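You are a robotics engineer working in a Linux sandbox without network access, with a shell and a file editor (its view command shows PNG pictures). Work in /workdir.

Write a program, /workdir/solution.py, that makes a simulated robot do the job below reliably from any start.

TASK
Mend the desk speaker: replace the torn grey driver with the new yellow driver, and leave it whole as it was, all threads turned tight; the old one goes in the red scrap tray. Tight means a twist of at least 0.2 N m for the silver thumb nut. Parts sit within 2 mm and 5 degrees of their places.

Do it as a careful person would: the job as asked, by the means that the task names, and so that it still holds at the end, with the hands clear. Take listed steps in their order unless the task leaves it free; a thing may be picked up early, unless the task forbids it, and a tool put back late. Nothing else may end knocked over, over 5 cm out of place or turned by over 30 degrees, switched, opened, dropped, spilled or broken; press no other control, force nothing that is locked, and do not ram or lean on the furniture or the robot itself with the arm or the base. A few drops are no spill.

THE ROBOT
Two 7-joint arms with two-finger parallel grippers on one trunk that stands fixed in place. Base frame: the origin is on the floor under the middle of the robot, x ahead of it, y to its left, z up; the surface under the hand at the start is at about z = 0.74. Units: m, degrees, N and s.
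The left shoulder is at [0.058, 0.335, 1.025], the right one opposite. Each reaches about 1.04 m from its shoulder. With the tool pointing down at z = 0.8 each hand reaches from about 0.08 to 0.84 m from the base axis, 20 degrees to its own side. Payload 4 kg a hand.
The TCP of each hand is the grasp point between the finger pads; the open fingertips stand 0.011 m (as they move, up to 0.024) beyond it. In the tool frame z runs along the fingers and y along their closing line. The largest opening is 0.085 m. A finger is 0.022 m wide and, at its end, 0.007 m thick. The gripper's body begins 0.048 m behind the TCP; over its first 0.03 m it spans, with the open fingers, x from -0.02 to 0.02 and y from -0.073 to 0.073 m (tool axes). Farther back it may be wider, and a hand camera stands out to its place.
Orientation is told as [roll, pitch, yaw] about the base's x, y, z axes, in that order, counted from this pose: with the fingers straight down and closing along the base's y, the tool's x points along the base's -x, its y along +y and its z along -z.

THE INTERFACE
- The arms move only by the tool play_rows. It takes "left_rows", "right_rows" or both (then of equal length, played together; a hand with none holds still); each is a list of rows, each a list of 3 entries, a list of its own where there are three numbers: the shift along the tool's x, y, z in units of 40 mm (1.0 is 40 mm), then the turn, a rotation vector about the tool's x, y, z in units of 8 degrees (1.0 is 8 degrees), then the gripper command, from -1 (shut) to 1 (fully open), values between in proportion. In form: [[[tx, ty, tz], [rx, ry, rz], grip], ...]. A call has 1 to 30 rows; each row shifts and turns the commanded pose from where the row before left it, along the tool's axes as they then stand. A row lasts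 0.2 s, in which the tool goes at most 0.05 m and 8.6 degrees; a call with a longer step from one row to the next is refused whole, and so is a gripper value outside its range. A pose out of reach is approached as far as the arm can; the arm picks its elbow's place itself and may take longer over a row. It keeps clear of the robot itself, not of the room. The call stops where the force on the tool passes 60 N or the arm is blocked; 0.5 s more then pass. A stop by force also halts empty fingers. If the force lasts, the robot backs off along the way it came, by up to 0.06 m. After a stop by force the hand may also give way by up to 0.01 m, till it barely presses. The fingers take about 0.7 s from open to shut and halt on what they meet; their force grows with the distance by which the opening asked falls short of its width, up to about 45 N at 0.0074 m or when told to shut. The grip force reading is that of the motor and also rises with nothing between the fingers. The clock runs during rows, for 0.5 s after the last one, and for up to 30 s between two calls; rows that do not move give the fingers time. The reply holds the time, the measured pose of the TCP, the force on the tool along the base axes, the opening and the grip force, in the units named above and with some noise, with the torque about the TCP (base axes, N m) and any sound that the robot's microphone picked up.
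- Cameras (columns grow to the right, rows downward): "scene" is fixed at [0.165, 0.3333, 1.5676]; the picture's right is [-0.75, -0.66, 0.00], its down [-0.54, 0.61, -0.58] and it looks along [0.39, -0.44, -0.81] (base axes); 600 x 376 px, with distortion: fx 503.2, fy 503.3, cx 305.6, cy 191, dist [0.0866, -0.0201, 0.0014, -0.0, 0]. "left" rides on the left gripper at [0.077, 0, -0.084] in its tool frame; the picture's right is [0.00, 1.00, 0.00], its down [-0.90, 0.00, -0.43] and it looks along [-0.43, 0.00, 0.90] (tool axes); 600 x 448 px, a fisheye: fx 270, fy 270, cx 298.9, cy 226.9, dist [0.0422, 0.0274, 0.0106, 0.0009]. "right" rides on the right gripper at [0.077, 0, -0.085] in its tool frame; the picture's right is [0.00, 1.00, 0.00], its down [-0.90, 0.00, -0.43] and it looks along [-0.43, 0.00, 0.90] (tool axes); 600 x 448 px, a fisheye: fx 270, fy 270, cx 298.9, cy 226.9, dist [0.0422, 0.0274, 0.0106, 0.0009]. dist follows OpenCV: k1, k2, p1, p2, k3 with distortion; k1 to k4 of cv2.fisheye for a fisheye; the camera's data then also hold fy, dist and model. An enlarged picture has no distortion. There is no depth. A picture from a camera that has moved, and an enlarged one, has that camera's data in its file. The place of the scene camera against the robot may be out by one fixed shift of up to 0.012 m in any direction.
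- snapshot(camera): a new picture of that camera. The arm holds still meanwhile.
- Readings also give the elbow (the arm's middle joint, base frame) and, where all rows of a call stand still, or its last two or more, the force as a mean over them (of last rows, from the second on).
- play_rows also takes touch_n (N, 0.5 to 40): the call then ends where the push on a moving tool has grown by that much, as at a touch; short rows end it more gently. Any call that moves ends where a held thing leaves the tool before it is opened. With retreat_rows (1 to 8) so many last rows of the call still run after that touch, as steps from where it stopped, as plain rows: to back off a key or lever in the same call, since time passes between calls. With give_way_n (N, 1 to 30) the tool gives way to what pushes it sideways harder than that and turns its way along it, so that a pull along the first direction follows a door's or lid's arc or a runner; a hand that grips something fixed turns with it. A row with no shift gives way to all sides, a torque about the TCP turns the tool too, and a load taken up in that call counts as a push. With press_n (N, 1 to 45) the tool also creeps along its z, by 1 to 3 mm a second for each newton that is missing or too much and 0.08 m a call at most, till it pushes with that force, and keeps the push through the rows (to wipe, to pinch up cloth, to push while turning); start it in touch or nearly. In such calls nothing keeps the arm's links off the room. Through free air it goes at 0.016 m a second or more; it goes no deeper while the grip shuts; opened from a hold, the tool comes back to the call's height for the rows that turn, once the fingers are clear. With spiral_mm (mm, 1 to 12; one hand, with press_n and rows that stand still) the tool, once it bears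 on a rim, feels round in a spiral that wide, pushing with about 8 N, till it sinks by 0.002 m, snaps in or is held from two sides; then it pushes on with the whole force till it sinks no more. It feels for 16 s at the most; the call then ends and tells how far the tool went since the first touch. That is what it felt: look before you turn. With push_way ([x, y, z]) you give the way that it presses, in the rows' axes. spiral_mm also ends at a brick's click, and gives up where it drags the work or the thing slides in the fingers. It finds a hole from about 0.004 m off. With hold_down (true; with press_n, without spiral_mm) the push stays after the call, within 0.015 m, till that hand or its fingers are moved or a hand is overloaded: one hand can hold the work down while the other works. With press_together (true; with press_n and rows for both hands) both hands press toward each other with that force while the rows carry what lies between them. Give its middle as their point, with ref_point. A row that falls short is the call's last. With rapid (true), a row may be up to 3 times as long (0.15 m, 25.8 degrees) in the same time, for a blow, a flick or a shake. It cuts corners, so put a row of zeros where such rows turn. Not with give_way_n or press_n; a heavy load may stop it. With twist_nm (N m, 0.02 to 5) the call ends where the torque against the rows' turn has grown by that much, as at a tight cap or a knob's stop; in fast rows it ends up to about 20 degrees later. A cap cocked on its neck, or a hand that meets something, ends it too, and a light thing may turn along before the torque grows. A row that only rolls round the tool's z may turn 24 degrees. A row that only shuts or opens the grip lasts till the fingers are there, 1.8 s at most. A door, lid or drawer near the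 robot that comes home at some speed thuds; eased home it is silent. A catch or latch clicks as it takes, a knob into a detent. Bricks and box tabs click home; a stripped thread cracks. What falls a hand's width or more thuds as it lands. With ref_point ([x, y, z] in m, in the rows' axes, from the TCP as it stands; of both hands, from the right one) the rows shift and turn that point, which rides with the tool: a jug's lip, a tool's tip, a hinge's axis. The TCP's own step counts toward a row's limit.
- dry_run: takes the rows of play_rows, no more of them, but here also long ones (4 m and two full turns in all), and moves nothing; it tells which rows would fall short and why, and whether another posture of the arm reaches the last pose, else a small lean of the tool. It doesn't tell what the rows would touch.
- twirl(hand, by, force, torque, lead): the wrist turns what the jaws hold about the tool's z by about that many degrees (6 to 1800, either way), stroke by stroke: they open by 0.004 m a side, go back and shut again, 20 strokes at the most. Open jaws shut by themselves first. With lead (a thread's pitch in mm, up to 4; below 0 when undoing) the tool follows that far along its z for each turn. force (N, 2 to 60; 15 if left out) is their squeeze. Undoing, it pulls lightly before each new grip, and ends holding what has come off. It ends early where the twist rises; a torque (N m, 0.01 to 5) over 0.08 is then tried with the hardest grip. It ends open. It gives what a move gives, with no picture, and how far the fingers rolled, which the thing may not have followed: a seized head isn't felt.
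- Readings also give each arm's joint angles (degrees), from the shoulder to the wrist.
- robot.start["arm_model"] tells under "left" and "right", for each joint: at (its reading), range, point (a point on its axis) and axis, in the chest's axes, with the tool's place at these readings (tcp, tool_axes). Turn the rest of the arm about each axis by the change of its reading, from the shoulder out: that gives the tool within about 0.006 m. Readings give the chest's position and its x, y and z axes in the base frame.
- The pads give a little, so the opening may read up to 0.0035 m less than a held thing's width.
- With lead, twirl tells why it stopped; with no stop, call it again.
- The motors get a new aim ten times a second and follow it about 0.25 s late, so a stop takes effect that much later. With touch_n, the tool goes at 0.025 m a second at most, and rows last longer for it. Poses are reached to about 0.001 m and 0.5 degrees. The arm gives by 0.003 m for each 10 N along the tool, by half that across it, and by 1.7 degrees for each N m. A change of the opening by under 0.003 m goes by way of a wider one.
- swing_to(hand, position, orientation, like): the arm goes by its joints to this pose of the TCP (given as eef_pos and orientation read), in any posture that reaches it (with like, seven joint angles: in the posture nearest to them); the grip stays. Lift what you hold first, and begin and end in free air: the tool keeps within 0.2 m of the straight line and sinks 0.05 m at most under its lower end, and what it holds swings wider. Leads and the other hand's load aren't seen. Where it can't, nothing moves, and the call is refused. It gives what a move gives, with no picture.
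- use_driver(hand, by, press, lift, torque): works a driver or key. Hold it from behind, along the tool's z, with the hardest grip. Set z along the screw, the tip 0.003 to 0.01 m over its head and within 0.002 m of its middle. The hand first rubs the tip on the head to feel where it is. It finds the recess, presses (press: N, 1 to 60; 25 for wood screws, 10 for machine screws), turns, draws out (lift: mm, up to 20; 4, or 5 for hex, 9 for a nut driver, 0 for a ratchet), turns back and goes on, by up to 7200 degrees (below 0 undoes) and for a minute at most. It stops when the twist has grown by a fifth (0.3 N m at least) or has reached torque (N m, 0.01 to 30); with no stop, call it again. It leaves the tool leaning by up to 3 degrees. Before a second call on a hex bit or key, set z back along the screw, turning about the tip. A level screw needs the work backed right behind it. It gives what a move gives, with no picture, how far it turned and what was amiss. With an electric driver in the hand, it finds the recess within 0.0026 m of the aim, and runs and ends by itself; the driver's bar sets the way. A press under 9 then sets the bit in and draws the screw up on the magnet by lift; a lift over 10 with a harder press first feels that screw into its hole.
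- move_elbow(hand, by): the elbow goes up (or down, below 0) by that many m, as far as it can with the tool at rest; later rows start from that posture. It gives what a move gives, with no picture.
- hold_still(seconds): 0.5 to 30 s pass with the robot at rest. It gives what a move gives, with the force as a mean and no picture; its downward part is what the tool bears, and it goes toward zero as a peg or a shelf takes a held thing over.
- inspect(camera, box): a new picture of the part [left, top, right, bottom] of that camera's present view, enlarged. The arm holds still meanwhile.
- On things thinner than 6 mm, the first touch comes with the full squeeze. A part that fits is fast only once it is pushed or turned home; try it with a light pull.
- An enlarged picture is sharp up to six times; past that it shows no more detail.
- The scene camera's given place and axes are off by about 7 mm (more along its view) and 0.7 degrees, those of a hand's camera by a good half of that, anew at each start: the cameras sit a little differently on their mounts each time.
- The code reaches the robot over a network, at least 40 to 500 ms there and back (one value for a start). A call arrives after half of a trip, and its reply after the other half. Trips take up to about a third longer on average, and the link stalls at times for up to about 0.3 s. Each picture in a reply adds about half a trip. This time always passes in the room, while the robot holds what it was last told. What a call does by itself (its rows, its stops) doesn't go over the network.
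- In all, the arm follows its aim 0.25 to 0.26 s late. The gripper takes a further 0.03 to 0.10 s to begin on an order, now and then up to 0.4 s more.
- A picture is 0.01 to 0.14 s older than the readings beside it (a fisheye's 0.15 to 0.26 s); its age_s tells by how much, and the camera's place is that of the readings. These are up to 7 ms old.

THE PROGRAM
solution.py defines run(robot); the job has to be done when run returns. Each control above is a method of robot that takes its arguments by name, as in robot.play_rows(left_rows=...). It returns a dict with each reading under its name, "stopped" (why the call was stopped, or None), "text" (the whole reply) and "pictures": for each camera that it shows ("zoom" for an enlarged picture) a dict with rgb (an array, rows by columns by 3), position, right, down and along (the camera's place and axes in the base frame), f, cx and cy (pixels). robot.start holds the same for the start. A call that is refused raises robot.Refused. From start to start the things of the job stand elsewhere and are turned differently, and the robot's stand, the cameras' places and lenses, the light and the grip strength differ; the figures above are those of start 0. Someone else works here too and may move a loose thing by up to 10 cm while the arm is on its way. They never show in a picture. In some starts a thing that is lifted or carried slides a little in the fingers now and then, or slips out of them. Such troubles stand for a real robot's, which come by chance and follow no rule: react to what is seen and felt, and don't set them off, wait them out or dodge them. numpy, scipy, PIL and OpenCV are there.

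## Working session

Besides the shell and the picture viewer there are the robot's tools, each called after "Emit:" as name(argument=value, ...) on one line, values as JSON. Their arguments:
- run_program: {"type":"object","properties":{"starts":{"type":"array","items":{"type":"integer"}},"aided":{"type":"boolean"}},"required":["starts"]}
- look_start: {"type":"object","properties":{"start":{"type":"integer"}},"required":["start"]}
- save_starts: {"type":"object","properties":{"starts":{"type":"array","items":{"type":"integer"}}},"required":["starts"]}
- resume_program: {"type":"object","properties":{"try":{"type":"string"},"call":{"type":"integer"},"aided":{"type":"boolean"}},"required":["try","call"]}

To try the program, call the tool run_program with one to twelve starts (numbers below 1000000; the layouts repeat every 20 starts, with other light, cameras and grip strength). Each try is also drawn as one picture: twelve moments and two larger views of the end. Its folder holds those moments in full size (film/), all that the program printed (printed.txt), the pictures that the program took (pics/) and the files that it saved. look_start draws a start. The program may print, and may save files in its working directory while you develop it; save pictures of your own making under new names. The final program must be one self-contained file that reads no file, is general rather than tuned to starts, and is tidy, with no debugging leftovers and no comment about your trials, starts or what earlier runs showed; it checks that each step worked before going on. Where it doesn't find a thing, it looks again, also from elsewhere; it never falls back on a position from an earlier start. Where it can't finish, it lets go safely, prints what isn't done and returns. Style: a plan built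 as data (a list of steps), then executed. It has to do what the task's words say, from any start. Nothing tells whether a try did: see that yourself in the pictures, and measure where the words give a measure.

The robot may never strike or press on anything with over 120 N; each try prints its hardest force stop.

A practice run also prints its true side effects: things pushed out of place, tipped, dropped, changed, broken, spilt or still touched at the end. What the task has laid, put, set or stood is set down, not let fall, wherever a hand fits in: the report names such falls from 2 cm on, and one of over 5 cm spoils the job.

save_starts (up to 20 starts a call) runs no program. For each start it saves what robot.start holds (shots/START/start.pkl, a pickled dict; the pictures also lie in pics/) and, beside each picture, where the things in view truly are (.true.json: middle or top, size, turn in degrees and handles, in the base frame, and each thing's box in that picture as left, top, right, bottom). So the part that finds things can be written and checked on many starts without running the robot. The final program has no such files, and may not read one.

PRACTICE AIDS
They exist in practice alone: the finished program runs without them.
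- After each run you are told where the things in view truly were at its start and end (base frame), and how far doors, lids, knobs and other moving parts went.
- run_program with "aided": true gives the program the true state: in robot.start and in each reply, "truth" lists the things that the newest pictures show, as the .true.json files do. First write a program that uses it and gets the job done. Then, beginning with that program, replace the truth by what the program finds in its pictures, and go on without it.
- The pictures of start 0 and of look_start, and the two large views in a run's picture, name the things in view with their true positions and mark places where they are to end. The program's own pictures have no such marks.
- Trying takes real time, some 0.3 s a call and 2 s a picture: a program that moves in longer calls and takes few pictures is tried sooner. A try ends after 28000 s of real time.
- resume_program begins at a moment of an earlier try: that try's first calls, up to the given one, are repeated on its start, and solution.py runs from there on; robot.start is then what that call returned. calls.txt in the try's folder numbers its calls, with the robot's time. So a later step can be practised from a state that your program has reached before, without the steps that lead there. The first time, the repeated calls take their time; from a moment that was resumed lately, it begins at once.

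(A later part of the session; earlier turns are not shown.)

```bash
cd /workdir; cat src/e_job.py
```

```text
# ---------------------------------------------------------------- the job

HOLE, STUD_A, STUD_B = -0.024, 0.023, -0.071  # places along the cabinet
CRUISE = STUD_TOP + 0.02   # what is lowest on the hand travels at this height
LOOKOUT = TABLE + 0.3
HOME = (0.55, -0.25, 1.1)  # a place in free air at which the upper arm leans well forward
WIDE, CLOSE = (130, 30, 470, 370), (150, 80, 450, 380)
PITCH = 0.001 / 360        # rise of a nut for each degree
THREAD = 0.0061            # rise at which a nut leaves its thread
STROKE = (-350, -130)      # yaws, counted from the bearing, between which a nut is turned
SPAN = STROKE[1] - STROKE[0]
HARD, LIGHT, AJAR = 0.0, 0.0225, 0.034  # openings asked of the fingers at a nut
LOAD = 0.006               # aiming this much too low leans on a nut, so that the cabinet can't turn along
LIKELY, SURE = 0.5, 0.7    # scores from which a fallen part counts as seen
TIGHT = 0.24               # the twist that is asked for, and the reading's noise


@dataclass(eq=False)
class Part:
    name: str
    kind: Kind
    along: float            # its place along the cabinet
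    seat: float             # height of its underside there
    fitted: bool = True     # whether it is on the cabinet
    pose: np.ndarray = None  # where it was last known to lie otherwise
    laid: bool = False      # whether it has been put down there on purpose
    lost: bool = False      # whether it has fallen or been moved from there
    raised: float = 0.0     # how far a nut stands above its seat

    @property
    def width(self):
        return self.kind.size[1]

    @property
    def drop(self):
        """How far its underside hangs below the TCP."""
        return self.kind.grip + fingertip(self.width)


def make_parts():
    return {part.name: part for part in (
        Part("clamp plate", PLATE, HOLE, TABLE + 0.078),
        Part("grille", GRILLE, HOLE, TABLE + 0.082),
        Part("inner nut", NUT, STUD_A, TABLE + 0.1),
        Part("outer nut", NUT, STUD_B, TABLE + 0.1),
        Part("inner washer", WASHER, STUD_A, TABLE + 0.091),
        Part("outer washer", WASHER, STUD_B, TABLE + 0.091),
        Part("old driver", OLD_DRIVER, HOLE, TABLE + 0.042),
        Part("new driver", NEW_DRIVER, HOLE, TABLE + 0.042, fitted=False))}


class Job:
    def __init__(self, robot):
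        self.robot = robot
        self.hand = Hand(robot, "right", robot.start)
        self.parts, self.bench = make_parts(), Bench()
        self.mount = np.zeros(6)
        self.cabinet = self.tray = self.across = None
        self.held = self.grasp = None
        self.misses, self.bad_plots = [], []

    # ---- what is where

    def on_cabinet(self, along, z):
        return np.array([*(self.cabinet[:2] + along * heading(self.cabinet[5])), z, 0, 0, self.cabinet[5]])

    def seat(self, part):
        return self.on_cabinet(part.along, part.seat + np.clip(part.raised, 0, THREAD))

    def lying(self, but=None):
        return [part for part in self.parts.values()
                if part.pose is not None and not part.lost and part not in (but, self.held)]

    def boxes(self, but=None):
        """Poses and sizes of the known things on the bench."""
        return [(self.cabinet, CABINET.size), (self.on_cabinet(HOLE, TABLE), (0.125, 0.06, 0.091)), (self.tray, TRAY.size),
                *((self.on_cabinet(stud, TABLE), (0.026, 0.026, 0.115)) for stud in (STUD_A, STUD_B)),
                *((part.pose, np.add(part.kind.size, (0.03, 0.03, 0)) if part.kind is NEW_DRIVER else part.kind.size)
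                  for part in self.lying(but))]

    def crosswise(self):
        """The yaw at which the fingers close across the cabinet; always the same one of the two."""
        self.across = nearest(self.cabinet[5], bearing(self.cabinet) - 245 if self.across is None else self.across, 180)
        return self.across

    def yaw_at(self, pose, part, wish):
        """The yaw at which the hand has the most room for a part at a pose."""
        if part.kind.symmetry:
            return nearest(pose[5], np.clip(pose[5], bearing(pose) - 255, bearing(pose) - 250), 180)
        yaws = bearing(pose) + np.arange(FREE_YAWS[0], FREE_YAWS[1] + 1, 5)
        return self.bench.best_yaw(self.boxes(part), part.kind, pose, yaws, wish)[0]

    # ---- looking

    def held_pose(self):
        return np.array([*(self.hand.position + self.hand.tool @ self.grasp), 0, 0, self.hand.yaw])

    def look(self, box=None):
        """A picture without what the hand holds."""
        held = [(self.held_pose(), np.add(self.held.kind.size, (0.008, 0.008, 0)))] if self.held else []
        return self.hand.view(box).without(held, self.mount)

    def map_bench(self, view):
        self.bench.update(view.without([(self.cabinet, (0.2, 0.11, 0.1))], self.mount), self.mount)

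    def spot(self, view, kind, around, reach, floor=TABLE, but=None):
        """The pose of a thing of this kind near a place, or None. Parts laid aside don't count, but for one."""
        for pose, score in search(view, self.mount, kind, around, reach, floor):
            twin = any(part.kind is kind and part.laid and apart(part.pose, pose) < 0.01 for part in self.lying(but))
            if score > (0.45 if kind is CABINET else 0.62) and not twin:
                pose, _, share = fit([view], kind.outline, pose, (0.005, 0.005, 0, 0, 0, 4 * bool(kind.symmetry)), self.mount)
                if share > (0.3 if kind is TRAY else 0.5):
                    return pose
        return None

    def vantages(self, around):
        """Views from above round a place, one after another."""
        for x, y, yaw in ((0.47, 0, -185), (0.5, -0.15, -330), (0.47, 0.15, -260), (0.39, 0, -330), (0.4, -0.12, -250),
                          (0.5, 0.1, -185), (0.39, 0.08, -320), (0.5, -0.1, -185)):
            xy = np.array([x, np.clip(around[1] + y, -0.42, 0.12)])
            self.travel(xy, LOOKOUT, bearing(xy) + yaw)
            yield self.look()

    def find(self, kinds, around, earlier=()):
        """Look down from one vantage after another until these kinds of thing are all seen."""
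        found, views = {}, []
        for newest in self.vantages(around):
            views.append(newest)
            for kind in kinds:
                for view in (newest, *earlier):
                    if found.get(kind) is None:
                        found[kind] = self.spot(view, kind, newest.tcp, 0.42)
            if all(pose is not None for pose in found.values()):
                return [found[kind] for kind in kinds], views
        raise Trouble(f"the {' and the '.join(kind.name for kind in kinds if found[kind] is None)} can't be found")

    def sight_cabinet(self, view):
        """Bring the cabinet's pose up to date from a close view."""
        view = view.without([(self.on_cabinet(HOLE, CABINET_TOP), (0.124, 0.06, 0.021)),
                             (self.on_cabinet(STUD_A, CABINET_TOP), (0.026, 0.026, 0.05))], self.mount)
        for spread, reaches in ((0.003, (0.003, 0.0015, 0.001)), (0.01, (0.012, 0.008, 0.004, 0.002, 0.001))):
            pose, _, share = fit([view], CABINET.outline, self.cabinet, (spread, spread, 0, 0, 0, 500 * spread),
                                 self.mount, reaches=reaches)
            if share > 0.65:
                self.cabinet = pose
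                return
        raise Trouble("the cabinet isn't where it was")

    # ---- moving

    def take_posture(self):
        """Bring the shoulder round if it leans backward; it would run into its stop as the elbow comes inboard."""
        hand = self.hand
        if hand.read("joint angles")[1] < 0:
            hand.play(hand.line(z=HOME[2], lean=0, tilt=0))
            hand.reply = self.robot.swing_to(hand="right", position=list(HOME), orientation=[0, 0, 150],
                                             like=[10, 35, 0, 65, 0, 80, -40])
            hand.follow(1.0)

    def travel(self, xy, z, yaw, tilt=0):
        """Go up, over the work and down to a pose, and come to rest there."""
        self.take_posture()
        hand, rows = self.hand, []
        cruise = CRUISE + (self.held.drop if self.held else 0.024)
        if hand.aim[2] < cruise - 0.002 or hand.tilt:
            rows += hand.line(z=cruise, lean=lean_for(hand.aim, cruise), tilt=0, step=0.035)
        if abs(yaw - hand.yaw) > 45 + 160 * apart(xy, hand.aim):
            rows += hand.roll(yaw + bearing(hand.aim) - bearing(xy))
        rows += hand.line(xy, max(z, cruise), yaw, lean_for(xy, max(z, cruise)))
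        if z < cruise:
            rows += hand.line(z=z, lean=lean_for(xy, z), tilt=tilt, step=0.022)
        hand.move(rows + hand.wait(3))

    def holds(self, part):
        return self.hand.gap > 0.008 if part.lost else part.width - 0.004 < self.hand.gap < part.width + 0.002

    def above_seat(self, part, yaw):
        self.travel(self.seat(part), CRUISE + 0.024, yaw)
        view = self.look(CLOSE)
        self.sight_cabinet(view)
        return view

    def above_lying(self, part, wish):
        """Bring the open hand over a part on the bench, following it if it has been shifted."""
        for _ in range(3):
            guess = part.pose
            self.travel(guess, guess[2] + part.kind.size[2] + 0.028 + fingertip(part.width), self.yaw_at(guess, part, wish))
            seen = self.spot(self.look(CLOSE), part.kind, guess, 0.04, guess[2], part)
            if seen is None:
                break
            part.pose = np.array([*seen[:5], nearest(seen[5], self.hand.yaw, 180)])
            if apart(seen, guess) < 0.015 and not (part.kind.symmetry and abs(part.pose[5] - self.hand.yaw) > 10):
                return
        part.lost = True
        raise Trouble(f"the {part.name} isn't where it was seen")

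    def lower_over(self, part, pose, yaw):
        """Let the open fingers down round a part, feeling for anything in the way."""
        hand = self.hand
        hand.move(hand.line(pose, pose[2] + part.kind.size[2] + 0.006 + fingertip(part.width), yaw, step=0.02), trust=0.5)
        if hand.play(hand.line(pose, pose[2] + part.drop, step=0.005), touch_n=6):
            raise Trouble(f"the fingers met something over the {part.name}")

    def fetch(self, part):
        """Take a part from wherever it is, and lift it clear."""
        hand = self.hand
        hand.opening = part.width + SLACK
        if part.fitted:
            self.above_seat(part, self.crosswise())
            pose, yaw = self.seat(part), self.crosswise()
        else:
            self.above_lying(part, self.crosswise())
            pose, yaw = part.pose, part.pose[5] if part.kind.symmetry else hand.yaw
        self.lower_over(part, pose, yaw)
        self.lift(part, pose)

    def lift(self, part, pose):
        hand = self.hand
        hand.move(hand.wait(1, HARD), trust=0)
        if not self.holds(part):
            raise Trouble(f"the fingers haven't closed on the {part.name}")
        self.held, self.grasp = part, (pose[:3] - hand.position) @ hand.tool * (1, 0, 1)
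        if pose[2] > TABLE + 0.04:
            low = hand.aim[2]
            stop = hand.play(hand.line(z=max(STUD_TOP + 0.003 + part.drop, low + 0.01), step=0.005) + hand.wait(3), touch_n=9)
            if (stop or hand.read("ft_force")[2] < -5) and self.holds(part):
                hand.play(hand.line(z=low, step=0.003), touch_n=20)
                self.held = None
                raise Trouble(f"the {part.name} sticks")
        part.fitted, part.laid, part.pose = False, False, pose
        part.raised = THREAD if part.kind is NUT else 0.0
        self.check_held()

    def check_held(self):
        if not self.holds(self.held):
            raise Trouble(f"the {self.held.name} has left the fingers")

    def set_down(self, pose):
        """Set the held part down by touch and let go of it."""
        hand, part = self.hand, self.held
        self.check_held()
        touched = hand.play(hand.line(z=pose[2] + part.drop - 0.016, step=0.003), touch_n=3)
        self.check_held()
        if not touched:
            raise Trouble(f"the {part.name} finds nothing to stand on")
        part.pose, part.laid = np.array([*self.held_pose()[:2], pose[2], 0, 0, hand.yaw]), True
        self.let_go()

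    def let_go(self):
        hand, self.held = self.hand, None
        hand.move(hand.wait(1, hand.gap + SLACK) + hand.line(z=hand.aim[2] + 0.02, step=0.02))

    def lay_aside(self, tilt=0, later_tilt=0):
        """Lay the held part on free mat, leaving room to take it again and for those still to come off."""
        part = self.held
        queue = [other for other in self.parts.values()
                 if other is part or other.fitted and other.kind in (PLATE, GRILLE) and not part.lost]
        boxes = self.boxes() + [(plot, (0.04, 0.04, 0.01)) for plot in self.bad_plots]
        plots = self.bench.plots(boxes, [other.kind for other in queue], self.seat(part), self.hand.yaw, {0, tilt, later_tilt})
        plot = plots[queue.index(part)]
        if plot is None:
            raise Trouble(f"there is no room for the {part.name}")
        self.bad_plots.append(plot)
        self.travel(plot, TABLE + part.drop + 0.012, plot[5], tilt)
        self.bad_plots.pop()
        self.set_down(plot)

    def insert(self, part, yaw):
        """Bring the held part over its seat by sight, and down onto it by touch."""
        hand, rest = self.hand, self.seat(part)[2]
        for _ in range(3):
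            self.travel(self.seat(part), STUD_TOP + 0.01 + part.drop, yaw)
            self.check_held()
            view = hand.view(CLOSE)
            seen, _, share = fit([view], part.kind.outline, self.held_pose(),
                                 (0.003, 0.003, 0, 0, 0, 3 * bool(part.kind.symmetry)), self.mount, reaches=(0.003, 0.0015, 0.001))
            seen = seen if share > 0.35 else self.held_pose()
            self.sight_cabinet(view.without([(seen, np.add(part.kind.size, (0.006, 0.006, 0)))], self.mount))
            xy = self.seat(part)[:2] + hand.position[:2] - seen[:2]
            turn = nearest(self.cabinet[5] - seen[5], 0, 180) if part.kind.symmetry else 0
            mouth = TABLE + 0.075 if part.kind is NEW_DRIVER else STUD_TOP + 0.003
            hand.move(hand.line(xy, yaw=hand.yaw + turn) + hand.line(z=mouth + part.drop, step=0.01) + hand.wait(), trust=0.8)
            hand.play(hand.line(xy, rest + part.drop - 0.004, step=0.004), touch_n=5)
            self.check_held()
            if self.held_pose()[2] > rest + 0.003:
                hand.play(hand.wait(), trust=1.0, press_n=6, spiral_mm=3)
                self.check_held()
            if abs(self.held_pose()[2] - rest) < 0.0025 and apart(hand.position, xy) < 0.0035:
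                part.fitted, part.pose = True, None
                return
            hand.play(hand.line(z=mouth + part.drop, step=0.005), touch_n=9)
        raise Trouble(f"the {part.name} doesn't go into its place")

    # ---- fallen parts

    def hideouts(self, part, view):
        """Places where a lost part may be: what a view shows on open ground, and the things that it may lie on."""
< truncated lines 300-392 >
...tilt), 0, depth - fingertip(width))
        endwise = pose[4] % 180 and abs(nearest(yaw - pose[5], 0, 180)) > 45
        hand.opening = min(0.085, width + SLACK + 0.01 * bool(endwise))
        self.travel(goal, CRUISE + 0.024, yaw)
        self.misses.append((pose, yaw))
        part.pose = pose
        stop = hand.play(hand.line(goal, goal[2], lean=lean, tilt=tilt, step=0.005), touch_n=6)
        if stop and hand.position[2] > goal[2] + 0.006:
            raise Trouble(f"the fingers met something over the {part.name}")
        self.lift(part, pose)
        self.misses.clear()

    def feel_at_seat(self, part):
        """Take a part out and lay it aside, if it has fallen into its seat or is caught on the way there."""
        hand = self.hand
        hand.opening = min(0.085, 1.5 * part.width)
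        self.above_seat(part, self.crosswise())
        seat = self.seat(part)
        hand.play(hand.line(seat, seat[2] + part.drop, self.crosswise(), step=0.005), touch_n=6)
        if hand.position[2] < seat[2] + part.drop + 0.008:
            hand.move(hand.wait(1, part.width - 0.008), trust=0)
            if hand.gap > part.width - 0.003:
                self.lift(part, seat)
                return self.lay_aside()
            hand.move(hand.wait(1, min(0.085, 1.5 * part.width)))

    def retrieve(self, part):
        """Find a lost part and lay it upright on the mat, turning it a part of the way at a time."""
        if apart(part.pose, self.seat(part)) < 0.06:
            self.feel_at_seat(part)
        for _ in range(8):
            pose = self.hunt(part)
            yaw, taking, leaving = self.way_to_take(part, pose)
            self.take_fallen(part, pose, yaw, taking)
            self.lay_aside(leaving, FORWARD if pose[4] == UPSIDE_DOWN and taking == leaving else 0)
            if not pose[4]:
                part.lost = False
                return
        raise Trouble(f"the {part.name} doesn't come upright")

    # ---- turning nuts

    def reach_nut(self, nut, end):
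        """Bring the open fingers round a nut on its stud, unless they are there."""
        hand = self.hand
        if apart(hand.aim, self.seat(nut)) > 0.004 or hand.aim[2] > STUD_TOP + nut.drop:
            hand.opening = nut.width + SLACK
            self.above_seat(nut, bearing(self.seat(nut)) + STROKE[end])
            self.lower_over(nut, self.seat(nut), hand.yaw)

    def grip_nut(self, nut, by, opening):
        """Close on a nut with room in the wrist to turn it by some degrees."""
        hand, seat = self.hand, self.seat(nut)
        low, high = bearing(seat) + np.array(STROKE)
        rows = []
        if not low - 5 < hand.yaw + by < high + 5:
            rows = hand.wait(1, AJAR) + hand.line(seat, seat[2] + nut.drop) + hand.roll(high if by < 0 else low) + hand.wait()
        if rows or hand.opening != opening:
            hand.move(rows + hand.wait(1, opening), trust=0.15)
        if not self.holds(nut):
            raise Trouble(f"the fingers haven't closed on the {nut.name}")

    def stroke(self, nut, by, opening=LIGHT, **options):
        """Turn a nut by some degrees, below 0 down its thread. Tells whether the turn ended early."""
        hand, pressing = self.hand, "press_n" in options
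        self.grip_nut(nut, by, opening)
        start = hand.yaw
        stop = hand.play(hand.roll(start + by, 0 if pressing else by * PITCH), trust=1.0 if pressing else 0.15, **options)
        nut.raised += (hand.yaw - start) * PITCH
        return bool(stop)

    def lean_on(self, depth):
        self.hand.move(self.hand.line(z=self.hand.aim[2] - depth, step=0.002), trust=0)

    def comes_off(self):
        """A light pull, bit by bit: whether the gripped nut follows it."""
        hand = self.hand
        hand.move(hand.wait(1, HARD), trust=0)
        low = hand.position[2]
        for _ in range(8):
            hand.move(hand.line(z=hand.aim[2] + 0.002) + hand.wait(3), trust=0)
            if hand.read("ft_force")[2] < -4.5:
                break
            if hand.position[2] > low + 0.004:
                return True
        hand.move(hand.line(z=hand.aim[2] - 0.002), trust=0)
        return False

    def bear(self, nut):
        """Turn a nut down until the twist rises. Gives the degrees that this took."""
        self.reach_nut(nut, 1)
        start = nut.raised
        for _ in range(16):
            if self.stroke(nut, -SPAN, twist_nm=0.08):
                turn, nut.raised = (start - nut.raised) / PITCH, 0.0
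                return turn
        raise Trouble(f"the {nut.name} doesn't come to bear")

    def ease(self, nut, by):
        """Turn a nut back by some degrees and let go of it."""
        count = int(np.ceil(by / SPAN))
        for _ in range(count):
            self.stroke(nut, by / count, HARD)
        self.hand.move(self.hand.wait(1, AJAR))

    # ---- the steps

    def stow_left_hand(self):
        left = Hand(self.robot, "left", self.hand.reply)
        left.move(left.line((0.33, 0.42), 1.08))

    def survey(self):
        """Find the cabinet, the tray and the new driver, and map the free mat."""
        starts = [View(self.robot.start["pictures"][hand.side], hand.position, hand.tool, hand.gap)
                  for hand in (Hand(self.robot, side, self.robot.start) for side in ("left", "right"))]
        around = self.spot(starts[1], CABINET, self.hand.position, 0.45)
        (self.cabinet, self.tray, self.parts["new driver"].pose), views = self.find(
            [CABINET, TRAY, NEW_DRIVER], self.hand.position if around is None else around, starts)
        for view in starts + views:
            self.map_bench(view)

    def calibrate(self):
        """Learn how the camera sits on the hand, from views of the cabinet from several sides."""
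        views = []
        for along, z, yaw in ((0, 0.27, -185), (STUD_B, 0.16, -160), (0, 0.22, -250), (STUD_A, 0.156, STROKE[0])):
            xy = self.cabinet[:2] + along * heading(self.cabinet[5])
            self.travel(xy, TABLE + z, bearing(xy) + yaw)
            views.append(self.look(WIDE))
        pose, mount, share = fit(views, CABINET.outline, self.cabinet, (0.01, 0.01, 0, 0, 0, 3), np.zeros(6),
                                 (0.004, 0.004, 0.006, 0.5, 0.5, 0.5), (0.012, 0.008, 0.005, 0.003, 0.002, 0.001, 0.001))
        if share < 0.75:
            raise Trouble("the views of the cabinet don't agree")
        self.cabinet, self.mount = pose, mount

    def unscrew(self, nut):
        hand = self.hand
        if nut.fitted:
            self.reach_nut(nut, 0)
            self.map_bench(self.look())
            self.grip_nut(nut, SPAN, HARD)
            self.lean_on(LOAD)
            hand.move(hand.roll(hand.yaw + 60, step=12), trust=0)
            self.lean_on(-LOAD)
            nut.raised += 60 * PITCH
            self.stroke(nut, SPAN - 60)
            for _ in range(17):
                self.stroke(nut, SPAN)
                if nut.raised > THREAD - 0.0003 and self.comes_off():
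                    break
            else:
                raise Trouble(f"the {nut.name} doesn't come off")
            self.lift(nut, np.array([*self.seat(nut)[:2], hand.position[2] - nut.drop, 0, 0, 0]))
            self.lay_aside()
        self.remove(nut)

    def remove(self, part):
        if not part.laid:
            self.fetch(part)
            self.map_bench(self.look())
            self.lay_aside()

    def scrap(self, part):
        if not part.laid or apart(part.pose, self.tray) > 0.03:
            self.fetch(part)
            self.put_in_tray(part)
        self.travel(part.pose, CRUISE + 0.024, self.hand.yaw)
        view = self.look()
        tray, seen = self.spot(view, TRAY, part.pose, 0.05), self.spot(view, part.kind, part.pose, 0.05, TABLE + 0.004, part)
        if tray is None or seen is None or apart(seen, tray) > 0.04:
            part.lost = True
            raise Trouble(f"the {part.name} isn't seen in the tray")

    def put_in_tray(self, part):
        for _ in range(3):
            goal = self.tray + (0, 0, 0.004, 0, 0, 0)
            boxes = [box for box in self.boxes() if box[0] is not self.tray]
            yaws = bearing(goal) + np.arange(FREE_YAWS[0], FREE_YAWS[1] + 1, 5)
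            yaw, _ = self.bench.best_yaw([*boxes, (self.tray, (0.12, 0.12, 0))], part.kind, goal, yaws, self.hand.yaw)
            self.travel(goal, CRUISE + part.drop, yaw)
            self.check_held()
            seen = self.spot(self.look(), TRAY, goal, 0.15)
            self.tray = self.find([TRAY], goal)[0][0] if seen is None else seen
            if apart(self.tray, goal) < 0.025:
                break
        else:
            raise Trouble("the tray isn't where it was seen")
        z = goal[2] + part.drop + 0.016
        outward = part.drop * np.sin(np.radians(lean_for(self.tray, z))) * heading(bearing(self.tray))
        self.hand.move(self.hand.line(self.tray[:2] - outward) + self.hand.line(z=z, lean=lean_for(self.tray, z), step=0.022))
        self.set_down(goal)

    def sits(self, part):
        """Whether a part is seen in its place on the cabinet."""
        view = self.above_seat(part, self.hand.yaw)
        seat = self.seat(part)
        seen, _, share = fit([view], part.kind.outline, seat, (0.003, 0.003, 0, 0, 0, 2 * bool(part.kind.symmetry)),
                             self.mount, reaches=(0.003, 0.0015, 0.001))
        return share > 0.3 and apart(seen, seat) < 0.003

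    def check(self, part):
        if not self.sits(part):
            raise Trouble(f"the {part.name} doesn't look seated")

    def install(self, part):
        if not (part.fitted and self.sits(part)):
            self.fetch(part)
            self.insert(part, self.crosswise())
            self.let_go()
            self.check(part)

    def start_nut(self, nut):
        """Set a nut on its stud and turn it until the thread holds it."""
        hand = self.hand
        if nut.fitted:
            self.reach_nut(nut, 1)
        else:
            self.fetch(nut)
            self.insert(nut, bearing(self.seat(nut)) + STROKE[1])
            self.held = None
        for _ in range(3):
            for _ in range(3):
                self.stroke(nut, -160, press_n=3)
            if not self.comes_off():
                return
            nut.raised = THREAD
            hand.play(hand.line(z=nut.seat + THREAD + nut.drop - 0.002, step=0.002), touch_n=3)
        raise Trouble(f"the thread doesn't take the {nut.name}")

    def run_down(self, nut):
        """Turn a nut down to just short of its washer; alone it would tip the plate."""
        self.reach_nut(nut, 1)
        while nut.raised > 0.001:
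            if self.stroke(nut, -SPAN, twist_nm=0.08):
                nut.raised = 0.0
                return self.ease(nut, 660)
        self.hand.move(self.hand.wait(1, AJAR))

    def level(self, outer, inner):
        """Bring both nuts close to bearing with the plate level; it rocks on the driver's rim.

        If the inner nut bears soon after the outer one was eased, it has been holding its end down.
        """
        for _ in range(4):
            self.bear(outer)
            self.ease(outer, 220)
            turn = self.bear(inner)
            self.ease(inner, 45 if turn > 100 else 440)
            if 100 < turn < 800:
                return
        raise Trouble("the plate doesn't come level")

    def tighten(self, nut):
        """Turn a nut home in small steps, reading the twist after each."""
        hand, twists = self.hand, [0.0, 0.0]
        self.bear(nut)
        self.grip_nut(nut, -110, HARD)
        self.lean_on(LOAD)
        while len(twists) < 24 and twists[1] < TIGHT + 0.08:
            hand.move(hand.roll(hand.yaw - 5) + hand.wait(2), trust=0)
            twists = sorted([*twists, hand.read("wrist_torque")[2]], reverse=True)
        self.lean_on(-LOAD / 2)
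        hand.move(hand.wait(1, AJAR))
        if twists[1] < TIGHT:
            raise Trouble(f"the {nut.name} doesn't get tight")

    def withdraw(self):
        hand = self.hand
        if self.held:
            hand.play(hand.line(z=TABLE + self.held.drop - 0.002, step=0.005), touch_n=3)
            self.let_go()
        self.travel(hand.aim, LOOKOUT, hand.yaw)

    # ---- when a step fails

    def free_hand(self):
        """Get back to an empty hand and a fresh picture of the bench."""
        hand = self.hand
        hand.follow(1.0)
        if self.held and not self.holds(self.held):
            self.held.pose, self.held.lost, self.held.laid = np.array([*hand.position[:2], TABLE, 0, 0, 0]), True, False
            self.held = None
        if not self.held:
            hand.play(hand.wait(1, min(hand.gap + SLACK, 0.085)))
        if self.cabinet is not None:
            (self.cabinet,), views = self.find([CABINET], self.cabinet)
            self.map_bench(views[-1])
        if self.held:
            self.lay_aside()

    def recover(self):
        self.free_hand()
        for part in self.parts.values():
            if part.lost:
                self.retrieve(part)

    def give_up(self):
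        """Put down what is held and take the hand away, as far as that can be done."""
        for action in (self.free_hand, self.withdraw):
            try:
                action()
            except (Trouble, self.robot.Refused) as trouble:
                print(f"While stopping: {trouble}")


ATTEMPTS = 6
PLAN = [
    (Job.stow_left_hand,),
    (Job.survey,),
    (Job.calibrate,),
    (Job.unscrew, "inner nut"),
    (Job.unscrew, "outer nut"),
    (Job.remove, "inner washer"),
    (Job.remove, "outer washer"),
    (Job.remove, "grille"),
    (Job.remove, "clamp plate"),
    (Job.scrap, "old driver"),
    (Job.install, "new driver"),
    (Job.install, "clamp plate"),
    (Job.install, "grille"),
    (Job.install, "inner washer"),
    (Job.install, "outer washer"),
    (Job.start_nut, "inner nut"),
    (Job.run_down, "inner nut"),
    (Job.start_nut, "outer nut"),
    (Job.level, "outer nut", "inner nut"),
    (Job.tighten, "outer nut"),
    (Job.tighten, "inner nut"),
    (Job.check, "inner nut"),
    (Job.check, "outer nut"),
    (Job.withdraw,),
]


def describe(action, *names):
    return f"{action.__name__.replace('_', ' ')} {' and '.join(names)}".strip()


def perform(job, action, *names):
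    """Do one step, with a fresh look before each further attempt. Tells whether it worked."""
    for attempt in range(ATTEMPTS):
        try:
            if attempt:
                job.recover()
            action(job, *(job.parts[name] for name in names))
            return True
        except (Trouble, job.robot.Refused) as trouble:
            print(f"{describe(action, *names)}: {trouble}")
    return False


def run(robot):
    job = Job(robot)
    for index, step in enumerate(PLAN):
        if not perform(job, *step):
            job.give_up()
            print("Not done: " + "; ".join(describe(*left) for left in PLAN[index:]))
            return
    print("The speaker is mended.")
```

```bash
cd /workdir; sed -n 295,400p src/e_job.py
```

```text
    # ---- fallen parts

    def hideouts(self, part, view):
        """Places where a lost part may be: what a view shows on open ground, and the things that it may lie on."""
        strays = self.bench.strays(view, self.mount, self.boxes(), part.kind.colour)
        strays.sort(key=lambda place: apart(place, part.pose))
        flats = [other.pose for other in self.lying() if other.kind.symmetry]
        places = [part.pose, *strays[:6], self.tray, self.on_cabinet(0.05, TABLE), self.on_cabinet(-0.05, TABLE), *flats]
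        return [place for place in places if apart(place, part.pose) < 0.35]

    def resting_places(self, part, around, reach):
        """A grid round a place, at the heights at which a part would come to rest there."""
        steps = np.arange(-reach, reach, 0.0015)
        places = np.stack(np.meshgrid(around[0] + steps, around[1] + steps, TABLE), -1).reshape(-1, 3)
        free = self.bench.open_ground(self.boxes())[self.bench.cells(places)]
        free &= ~covers(self.tray, (0.126, 0.126), places) | covers(self.tray, (0.1, 0.1), places)
        others = [(self.seat(other) if other.fitted else other.pose, other.kind.size)
                  for other in self.parts.values() if other is not part]
        for pose, size in [(self.cabinet, CABINET.size), (self.tray, (0.12, 0.12, 0.004)), *others]:
            if size[1] > part.width:
                places[:, 2] = np.maximum(places[:, 2], (pose[2] + size[2]) * covers(pose, size, places))
            else:
                free &= ~covers(pose, np.multiply(size, 0.8), places)
        return places[free]

    def examine(self, part, view, around, reach):
        """Enlarge a place in a view. Gives how well a lost part is seen there, and its pose."""
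        places = self.resting_places(part, around, reach)
        places = places[view.shows(places, self.mount)]
        if not len(places):
            return 0.0, None
        corners = np.array([(x, y, z) for x in (-0.6, 0.6) for y in (-0.6, 0.6) for z in (0, 1)])
        pixels = view.project(places[:, None] + corners * (part.kind.size[0], part.kind.size[0], part.width), self.mount)
        box = np.clip([pixels.min((0, 1)), pixels.max((0, 1))], 0, view.rgb.shape[1::-1])
        return recognise(self.look(box.astype(int).ravel().tolist()), self.mount, part.kind, places)

    def hunt(self, part):
        """Look from one vantage after another for a lost part; two of them have to show it in the same pose."""
        def same(pose, other):
            return pose[4] == other[4] and np.linalg.norm((pose - other)[:3]) < 0.004

        self.hand.opening, sightings, best = 0.085, [], (LIKELY, None)
        for view in self.vantages(part.pose):
            self.map_bench(view)
            tray = self.spot(view, TRAY, self.tray, 0.15)
            self.tray = self.tray if tray is None else tray
            for first, earlier in sorted(sightings, key=lambda sighting: -sighting[0])[:3]:
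                score, pose = self.examine(part, view, earlier, 0.015)
                if score > LIKELY and same(pose, earlier) and (first + score) / 2 > best[0]:
                    best = (first + score) / 2, pose
                if best[0] > SURE:
                    return best[1]
            for place in self.hideouts(part, view):
                score, pose = self.examine(part, view, place, 0.054)
                if score > LIKELY and len(self.tried_yaws(pose)) < 2 and not any(same(pose, seen) for _, seen in sightings):
                    sightings.append((score, pose))
        if best[1] is None:
            part.pose = self.seat(part)
            raise Trouble(f"the {part.name} can't be found")
        return best[1]

    def tried_yaws(self, pose):
        """The yaws at which the hand has failed to take something at a place."""
        return [yaw for place, yaw in self.misses if apart(place, pose) < 0.005]

    def way_to_take(self, part, pose):
        """The hand's yaw and tilt for taking a fallen part, and its tilt for setting it down more nearly upright."""
        yaws = nearest(pose[5], bearing(pose) + FREE_YAWS[0], 5) + np.arange(0, 206, 5)
        for tried in self.tried_yaws(pose):
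            yaws = yaws[abs(yaws - tried) > 20]
        askew = np.round(abs(nearest(yaws - pose[5], 0)))
        square = yaws[askew % 180 == 0]
        if pose[4] == UPSIDE_DOWN:
            turns, moves = [(yaws, FORWARD, BACK)], [yaws]
        elif pose[4]:
            turns = [(yaws[askew == 0], 0, BACK), (yaws[askew == 180], BACK + FORWARD, FORWARD)]
            moves = [square, yaws[askew % 180 == 90]]
        else:
            turns, moves = [], [square if part.kind.symmetry else yaws]
        floor, ways = pose - (0, 0, section(part.kind, pose[4])[2], 0, 0, 0), []
        for choice, taking, leaving in turns + [(move, tilt, tilt) for move in moves for tilt in (0, DODGE, -DODGE)]:
            if len(choice):
                yaw, room = self.bench.best_yaw(self.boxes(), part.kind, floor, choice, self.crosswise(), taking)
                ways.append((min(room, 0.003), yaw, taking, leaving))
        if not ways:
            raise Trouble(f"the fingers can't get at the {part.name}")
        return max(ways, key=lambda way: way[0])[1:]

    def take_fallen(self, part, pose, yaw, tilt):
        """Take a part round its band, as deep as the ground allows."""
        hand, (radii, heights, rise) = self.hand, section(part.kind, pose[4])
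        band = 0.0 if pose[4] else part.kind.grip + 0.004
        width = 2 * np.interp(0, heights, radii) if pose[4] else part.width
        cos, sin = heading(tilt)
        depth = min(0.004, (rise + band - 0.0007 - (0.011 + abs(sidestep(tilt))) * abs(sin)) / cos)
        lean = lean_for(pose, pose[2] + 0.03)
        goal = pose[:3] + (0, 0, band) + attitude(pose, yaw, lean, tilt) @ (sidestep(tilt), 0, depth - fingertip(width))
        endwise = pose[4] % 180 and abs(nearest(yaw - pose[5], 0, 180)) > 45
        hand.opening = min(0.085, width + SLACK + 0.01 * bool(endwise))
        self.travel(goal, CRUISE + 0.024, yaw)
        self.misses.append((pose, yaw))
        part.pose = pose
        stop = hand.play(hand.line(goal, goal[2], lean=lean, tilt=tilt, step=0.005), touch_n=6)
        if stop and hand.position[2] > goal[2] + 0.006:
            raise Trouble(f"the fingers met something over the {part.name}")
```

```bash
cd /workdir; cat dev/hook.py; echo ------; cat dev/lab.py; echo ------; cat dev/exp037.py; echo -----; cat dev/exp029.py
```

```text
# ---- development hook
import pickle, sys, time as _time
np.set_printoptions(precision=4, suppress=True, linewidth=190)
_N=[0]; _TRUTH=[[]]; _LOG=open('log.txt','w'); _T0=_time.time(); _print=print; _SIM=[0]
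def log(*a): _print(*a,file=_LOG,flush=True)
def print(*a): _print('%.0f'%_SIM[0],*a); log('##',*a)
class Spy:
    def __init__(s,r): s._r=r; s.start=r.start; s.Refused=r.Refused; _TRUTH[0]=r.start.get('truth',[])
    def __getattr__(s,k):
        f=getattr(s._r,k)
        def g(**kw):
            _N[0]+=1; r=f(**kw); _SIM[0]=r.get('time',_SIM[0])
            if r.get('truth'): _TRUTH[0]=r['truth']
            return r
        return g
def _who(skip=('move','look','_view2','_play2','_fit2','view','play','_search2','_rec2')):
    f=sys._getframe(1)
    while f.f_code.co_name in skip: f=f.f_back
    return f.f_code.co_name
_play=Hand.play
def _play2(s,rows,trust=0.3,tag=None,**o):
    aim,axes=s.aim.copy(),s.axes.copy(); out=_play(s,rows,trust,**o); l=s.reply
    log('%3d %-10s %6.1f'%(_N[0],(tag or _who())[:10],l['time']),s.position,'y%.0f'%s.yaw,'e',np.round((s.position-aim)*1e3,1),np.round(Rotation.from_matrix(s.tool@axes.T).as_rotvec(degrees=True),1),'F',s.read('ft_force'),'T',s.read('wrist_torque')[2],'g',s.gap,s.read('grasp_force'),'j7',s.read('joint angles')[6],'el',s.read('elbow')[1],'STOP '+out.split(':',1)[-1][:60] if out else '',l.get('sound') or '')
    tail=l['text'][l['text'].find('chest axes'):].split('\n')[1:]
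    tail=[t for t in tail if t.strip() and 'so far' not in t and not t.startswith('stopped') and 'picture' not in t]
    if tail: log('      >',' | '.join(tail)[:300])
    return out
Hand.play=_play2
_view=Hand.view
def _view2(s,box=None,tag=None):
    v=_view(s,box); tag='%03d_%s'%(_N[0],tag or _who()); v.name=tag; v.truth=_TRUTH[0]; j=_JOB[0]
    pickle.dump(dict(pic=v.data,truth=_TRUTH[0],last={k:x for k,x in s.reply.items() if k!='pictures'},mount=j and j.mount,cabinet=j and j.cabinet,held=j and j.held and (j.held.name,j.held_pose()),step=_STEP[0]),open('z_%s.pkl'%tag,'wb'))
    log('      view',tag,'lens',np.round((np.array(v.data['position'])-v.position)*1e3,1))
    return v
Hand.view=_view2
_JOB=[None]; _STEP=['']
_NAMES={'cabinet':'cabinet','scrap tray':'red scrap','new driver':'yellow driver','old driver':'grey driver','clamp plate':'clamp','grille':'grille','washer':'rubber washer','thumb nut':'silver thumb'}
def true_of(name,near=None):
    c=[t for t in _TRUTH[0] if name in t['name'] and 'centre' in t]
    if near is not None: c.sort(key=lambda t:np.linalg.norm(np.array(t['centre'][:2])-near[:2]))
    return c[0] if c else None
_fit=fit
def _fit2(views,outline,pose,*a,**k):
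    p,m,s=_fit(views,outline,pose,*a,**k)
    if _who()=='recognise': return p,m,s
    kind=[x for x in (CABINET,TRAY,NEW_DRIVER,OLD_DRIVER,PLATE,GRILLE,WASHER,NUT) if x.outline is outline]; kind=kind[0].name if kind else '?'
    t=true_of(_NAMES.get(kind,'?'),p)
    log('      fit',getattr(views[-1],'name',''),kind,p,'moved',np.round((p-pose)[:3]*1e3,1),'share %.2f'%s,*(('err',np.round((p[:2]-t['centre'][:2])*1e3,1),'z',t['foot_top_z'][0],'yaw',t['yaw'],'tilt',t['tilt']) if t else ()),*(('mount',m) if len(views)>2 else ()))
    return p,m,s
fit=_fit2
_search=search
def _search2(view,mount,kind,*a,**k):
    f=_search(view,mount,kind,*a,**k); log('      search',kind.name,[(np.round(p[:2],3).tolist(),round(float(s),2)) for p,s in f]); return f
search=_search2
_rec=recognise
def _rec2(view,mount,kind,places):
    t0=_time.time(); s,p=_rec(view,mount,kind,places); t=true_of(_NAMES[kind.name],places.mean(0) if p is None else p)
    pickle.dump(dict(kind=kind.name,places=places.astype(np.float32)),open('r_%s.pkl'%view.name,'wb'))
    near=t and abs(np.array(t['centre'][:2])-places.mean(0)[:2]).max()<np.ptp(places[:,:2],axis=0).max()/2
    log('      RECOG',view.name,kind.name,'%.2f'%s,p if s>.4 else '',*(('TRUE',t['centre'],t['yaw'],t['tilt']) if near else ()),'%.1fs'%(_time.time()-t0))
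    return s,p
recognise=_rec2
_strays=Bench.strays
def _strays2(s,view,mount,boxes,c):
    f=_strays(s,view,mount,boxes,c); pickle.dump(dict(boxes=boxes,bench=(s.mat,s.bare,s.ever_bare)),open('b_%s.pkl'%view.name,'wb')); log('      strays',[np.round(p[:2],3).tolist() for p in f]); return f
Bench.strays=_strays2
if 'Job' in globals():
    _init=Job.__init__
    def _init2(s,robot): _init(s,Spy(robot)); _JOB[0]=s
    Job.__init__=_init2
    _perform=perform
    def perform(job,*step):
        _STEP[0]=describe(*step); log('==',_STEP[0],'sim %.0f real %.0f'%(_SIM[0],_time.time()-_T0)); ok=_perform(job,*step)
        pickle.dump({k:v for k,v in dict(mount=job.mount,cabinet=job.cabinet,tray=job.tray,parts={n:(p.fitted,p.pose,p.laid,p.raised) for n,p in job.parts.items()},bench=(job.bench.mat,job.bench.bare,job.bench.ever_bare),call=_N[0]).items()},open('s_%03d.pkl'%_N[0],'wb'))
        return ok
------


def drop(job,part,rng,over_cabinet=0.0):
    h=job.hand
    job.fetch(part)
    if rng.random()<over_cabinet: xy=job.on_cabinet(rng.uniform(-.09,.09),0)[:2]+rng.normal(0,.02,2); tilt=0
    else:
        ok=job.bench.bare&job.bench.mat
        free=job.bench.points[ok&(ndimage.distance_transform_edt(ok)>8)][:,:2]
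        free=free[(np.linalg.norm(free-SHOULDER,axis=1)<.6)&(np.linalg.norm(free-SHOULDER,axis=1)>.34)&(free[:,0]<.5)&(free[:,0]>.34)&(np.linalg.norm(free-job.cabinet[:2],axis=1)<.27)]
        xy=free[rng.integers(len(free))]; tilt=rng.choice(TILTS)
    d=heading(rng.uniform(0,360))*0.008
    job.travel(xy-d,CRUISE+part.drop,bearing(xy)-270)
    h.move(h.line(tilt=tilt)); h.opening=part.width+0.02
    h.play(h.line(xy+d,step=0.008)+h.wait(2)); h.play(h.wait(1,0)+h.wait(8))
    job.check_held()
TILTS=[-20,0,0,20]
def lab(job,name,rounds,rng,over=0.0):
    part=job.parts[name]
    for k in range(rounds):
        state=[0]
        def dropped(job,part):
            if not state[0]: state[0]=1; drop(job,part,rng,over)
        t=_SIM[0]; ok=perform(job,dropped,name)
        job.travel(job.hand.aim,CRUISE+.05,job.hand.yaw); job.look()
        tr=true_of(_NAMES[part.kind.name],job.seat(part) if part.pose is None else part.pose)
        print('LAB',name,'ok' if ok else 'FAILED','%.0fs'%(_SIM[0]-t),_SEEN,part.pose is not None and np.round(part.pose[:2],3),tr and (tr['centre'],tr['tilt'])); _SEEN.clear()
        if not ok: raise SystemExit
_SEEN=[]; _hunt=Job.hunt
def _hunt2(s,part):
    n=_N[0]; p=_hunt(s,part); t=true_of(_NAMES[part.kind.name],p)
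    _SEEN.append('%d/%s z%.0f'%(p[4],t and t['tilt'],(p[2]-TABLE)*1e3)); log('      FOUND',p,t and (t['centre'],t['tilt']),'calls',_N[0]-n); return p
Job.hunt=_hunt2
_way=Job.way_to_take
def _way2(s,part,pose):
    w=_way(s,part,pose); _SEEN[-1]+=' %d>%d'%w[1:]; log('      WAY',w); return w
Job.way_to_take=_way2
------


ATTEMPTS=3
def fling(job,part,rng):
    h=job.hand; seat=job.seat(part)
    job.travel(seat,CRUISE+part.drop,job.crosswise())
    while True:
        way=heading(rng.uniform(0,360)); end=seat[:2]+0.17*way
        if .3<end[0]<.58 and apart(end,SHOULDER)>.3: break
    yaw=np.clip(h.yaw+rng.uniform(-70,70),bearing(end)-340,bearing(end)-170)
    rows=h.line(end,yaw=yaw,step=rng.uniform(.02,.04))
    k=int(rng.uniform(0,.5)*len(rows)); h.opening=part.width+0.02; g=h.wait()[0][2]
    rows=[[r[0],r[1],r[2] if i<k else g] for i,r in enumerate(rows)]
    h.play(rows+h.wait(6)); job.held=None
def ring_views(job,tag):
    h=job.hand; h.opening=0.085; c=job.cabinet
    for a in (180,225,270,315,0,45,90,135):
        eye=c[:2]+0.19*heading(bearing(c)+a)
        rel=np.clip(nearest(a+180,-250),-345,-160); yaw=bearing(eye)+rel
        xy=eye+0.077*heading(yaw); d=apart(xy,SHOULDER)
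        xy=SHOULDER+(xy-SHOULDER)*np.clip(d,.3,.68)/d; xy[1]=max(xy[1],-.45)
        job.travel(xy,TABLE+np.interp(xy[0],[.42,.55],[.22,.3]),bearing(xy)+rel)
        v=h.view(tag=tag+'_w')
        p=v.project(c[:3]+(0,0,.04),job.mount); lo=np.clip(p-160,0,[280,128]).astype(int)
        h.view([int(lo[0]),int(lo[1]),int(lo[0])+320,int(lo[1])+320],tag=tag+'_z')
def run(robot):
    job=Job(robot); h=job.hand; rng=np.random.default_rng(int(abs(robot.start['right_eef_pos'][1])*1e4))
    for step in PLAN[:7]:
        if not perform(job,*step): return
    order=['grille','clamp plate']
    if rng.random()<.5: perform(job,Job.remove,'grille'); order=order[::-1]
    n=0
    for name in order:
        part=job.parts[name]
        try:
            job.fetch(part)
            for r in range(3):
                fling(job,part,rng); n+=1
                ring_views(job,'%s%d'%(name[:5],n))
                job.travel(job.cabinet,LOOKOUT,bearing(job.cabinet)-270); job.look()
                t=true_of(_NAMES[name]); print('DROP',name,t and (t['centre'],t['yaw'],t['tilt']))
                pickle.dump(dict(boxes=job.boxes(part),tray=job.tray,parts={k:(p.fitted,p.pose,p.laid) for k,p in job.parts.items()},bench=(job.bench.mat,job.bench.bare,job.bench.ever_bare)),open('d_%s%d.pkl'%(name[:5],n),'wb'))
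                part.fitted=False; part.lost=True
                if not t or 10<t['tilt']<170 or r==2: break
                pose=np.array([*t['centre'][:2],t['centre'][2]-part.kind.size[2]/2,0,0,t['yaw']])
                yaw=job.yaw_at(pose,part,0); h.opening=part.width+SLACK
                job.travel(pose,CRUISE+.024,yaw); h.play(h.line(z=pose[2]+part.drop,step=.005),touch_n=6)
                job.lift(part,pose)
        except (Trouble,robot.Refused) as e:
            print('trouble',e); job.held=None; h.follow(1.0); h.play(h.wait(1,.085))
-----
ATTEMPTS=3
def run(robot):
    job=Job(robot); rng=np.random.default_rng(int(abs(robot.start['right_eef_pos'][1])*1e4))
    for step in PLAN[:4]: perform(job,*step)
    try:
        lab(job,'new driver',2,rng)
        perform(job,*PLAN[4]); lab(job,'inner nut',3,rng)
        perform(job,*PLAN[6]); lab(job,'inner washer',2,rng)
    except SystemExit: pass
    job.withdraw()
```

```bash
cd /workdir; cat dev/ds.py; echo ------; cat dev/t_loc.py; echo -----; cat dev/ed.py; cat dev/smoke.py; ls runs | tail -5; ls runs/037* | head -30
```

```text
from lib import *
def samples(run='037'):
    out=[]
    for d in sorted(glob.glob(f'/workdir/runs/{run}_*/d_*.pkl')):
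        r,tag=d.rsplit('/',1)[0],d.rsplit('/',1)[1][2:-4]
        out.append((r,tag))
    return out
def sample(r,tag,which='w'):
    vs=[load(f) for f in sorted(glob.glob(f'{r}/z_*_{tag}_{which}.pkl'))]
    D=pickle.load(open(f'{r}/d_{tag}.pkl','rb'))
    name='grille' if tag.startswith('grill') else 'clamp'
    t=None
    for v in vs: t=truth(v,name) or t
    return vs,D,t
def crop(v,c,r=0.11,W=220):
    m=v.extra['mount']; p=v.project(np.array(c),m); s=r*v.data['f']/np.linalg.norm(v.eye(m)-c)
    M=np.array([[W/2/s,0,W/2-p[0]*W/2/s],[0,W/2/s,W/2-p[1]*W/2/s]])
    return cv2.warpAffine(v.data['rgb'],M,(W,W),flags=cv2.INTER_CUBIC),M
if __name__=='__main__':
    ims=[]
    for r,tag in samples():
        vs,D,t=sample(r,tag,'z')
        if not t or t['centre'][2]<.7 or (t['tilt']==0 and abs(t['centre'][2]-.823)<.004 and 0): continue
        if t['tilt']==0 and t['centre'][2]>.81: continue
        c=np.array(t['centre']); v=min(vs,key=lambda v:apart(v.position,c))
        im,_=crop(v,c,W=250); cv2.putText(im,'%s %s %d'%(r.split('start')[1],tag,t['tilt']),(3,14),0,.5,(0,255,0),1); ims.append(im)
    print(len(ims)); sheet(ims,6,250)
------
from ds import *
def trial(args):
    r,tag=args
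    vs,D,t=sample(r,tag); kind=GRILLE if tag.startswith('grill') else PLATE; mount,cab=vs[0].extra['mount'],vs[0].extra['cabinet']
    if not t: return None
    b=Bench(); b.mat,b.bare,b.ever_bare=D['bench']; g=b.open_ground(D['boxes'])
    steps=np.arange(-.2,.2,.004); grid=np.stack(np.meshgrid(cab[0]+steps,cab[1]+steps,TABLE+np.arange(-.004,.16,.004),indexing='ij'),-1)
    t0=time.time(); ok=g[b.cells(grid)]; s,p=locate(vs,mount,kind,grid,ok,cab); dt=time.time()-t0
    s2,p2=locate(vs,mount,kind,grid,ok&(np.linalg.norm(grid-t['centre'],axis=-1)>.045),cab)
    def e(p):
        R=turned(*p[:2:-1]); return '%s t%3.0f y%3.0f'%(np.round(np.clip((p[:3]+R[:,2]*kind.size[2]/2-t['centre'])*1e3,-99,99)),np.degrees(np.arccos(R[2,2])),nearest(p[5]-t['yaw'],0,180))
    R=turned(*p[:2:-1]); q,_,share=fit([v for v in vs if (v.eye(mount)-p[:3])@R[:,2]>.1],kind.outline,p,(.002,.002,.002,3,3,3),mount,reaches=(.003,.002,.0015))
    txt='%-2s %-6s z%.3f t%3d s%.2f false %.2f %s | %s sh%.2f %.0fs'%(r.split('start')[1],tag,t['centre'][2],t['tilt'],s,s2,e(p),e(q),share,dt)
    if kind is GRILLE and t['tilt'] in (0,180) and t['centre'][2]>.7:
        txt+=' sunk:'
        for v in sample(r,tag,'z')[0]:
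            d=(v.eye(mount)-q[:3])@turned(q[5]); ang=abs(d[0]/d[2])
            if .35<ang<.9 and v.shows(placed(np.array([[.03,0,.009],[-.03,0,.009]]),q),mount).all():
                pp,_,sh=fit([v],kind.outline,np.array([*q[:2],t['foot_top_z'][0],0,0,q[5]]),(.005,.005,0,0,0,4),mount)
                if sh>.6: txt+=' %d'%bars_sunk(v,mount,pp)
    return txt
if __name__=='__main__':
    from multiprocessing import Pool
    with Pool(2) as p:
        for x in p.imap(trial,samples()): print(x,flush=True)
-----
def sub(path, old, new, count=1):
    s=open(path).read()
    assert s.count(old)>=1, ('missing', old[:60])
    assert count!=1 or s.count(old)==1, ('many', old[:60])
    open(path,'w').write(s.replace(old,new))
def between(path, a, b, new):
    s=open(path).read(); i=s.index(a); j=s.index(b,i+len(a)) if b else len(s)
    open(path,'w').write(s[:i]+new+s[j:])
A,B,C,D,E=['/workdir/src/'+n for n in ('a_core.py','b_hand.py','c_find.py','d_bench.py','e_job.py')]
# runs the recovery code against a stand-in robot with recorded pictures, to catch plain errors
from lib import *
exec(compile(open('/workdir/src/e_job.py').read(),'e_job','exec'))
R='/workdir/runs/028_start17/'
S=pickle.load(open(sorted(glob.glob(R+'s_*.pkl'))[3],'rb'))
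wide=load(glob.glob(R+'z_028_*')[0]); zoom=load(glob.glob(R+'z_030_*')[0])
class Fake:
    class Refused(Exception): pass
    start=wide.extra['last']
job=Job(Fake()); job.mount,job.cabinet,job.tray=S['mount'],S['cabinet'],S['tray']; job.bench.mat,job.bench.bare,job.bench.ever_bare=S['bench']
def view(s,box=None):
    if box is not None: print('box',box)
    return copy(wide if box is None else zoom)
def play(s,rows,trust=0,**o):
    s.reply=dict(s.reply); s.reply['right_eef_pos']=s.aim; s.reply['right_finger_gap']=max(s.opening,0.055); return 'touch' if o.get('touch_n')==3 else None
Hand.view,Hand.play=view,play
job.parts['new driver'].pose=np.array([.52,-.348,TABLE,0,0,0]); p=job.parts[sys.argv[1]]; p.lost=True; p.fitted=False; p.pose=np.array([.374,-.196,TABLE,0,0,0])
t=time.time()
try: print(job.hunt(p)); job.retrieve(p) if len(sys.argv)>2 else 0
except Trouble as e: print(e)
print(time.time()-t)
037_start4
037_start5
037_start6
037_start7
037_start9
runs/037_start0:
calls.txt
d_clamp1.pkl
d_clamp2.pkl
d_grill3.pkl
film
film.png
log.txt
pics
printed.txt
s_001.pkl
s_003.pkl
s_011.pkl
s_055.pkl
s_093.pkl
s_103.pkl
s_113.pkl
s_123.pkl
solution.py
z_003_vantages.pkl
z_005_calibrate.pkl
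z_007_calibrate.pkl
z_009_calibrate.pkl
z_011_calibrate.pkl
z_013_above_seat.pkl
z_016_unscrew.pkl
z_057_above_seat.pkl
z_060_unscrew.pkl
z_095_above_seat.pkl
z_100_remove.pkl
```

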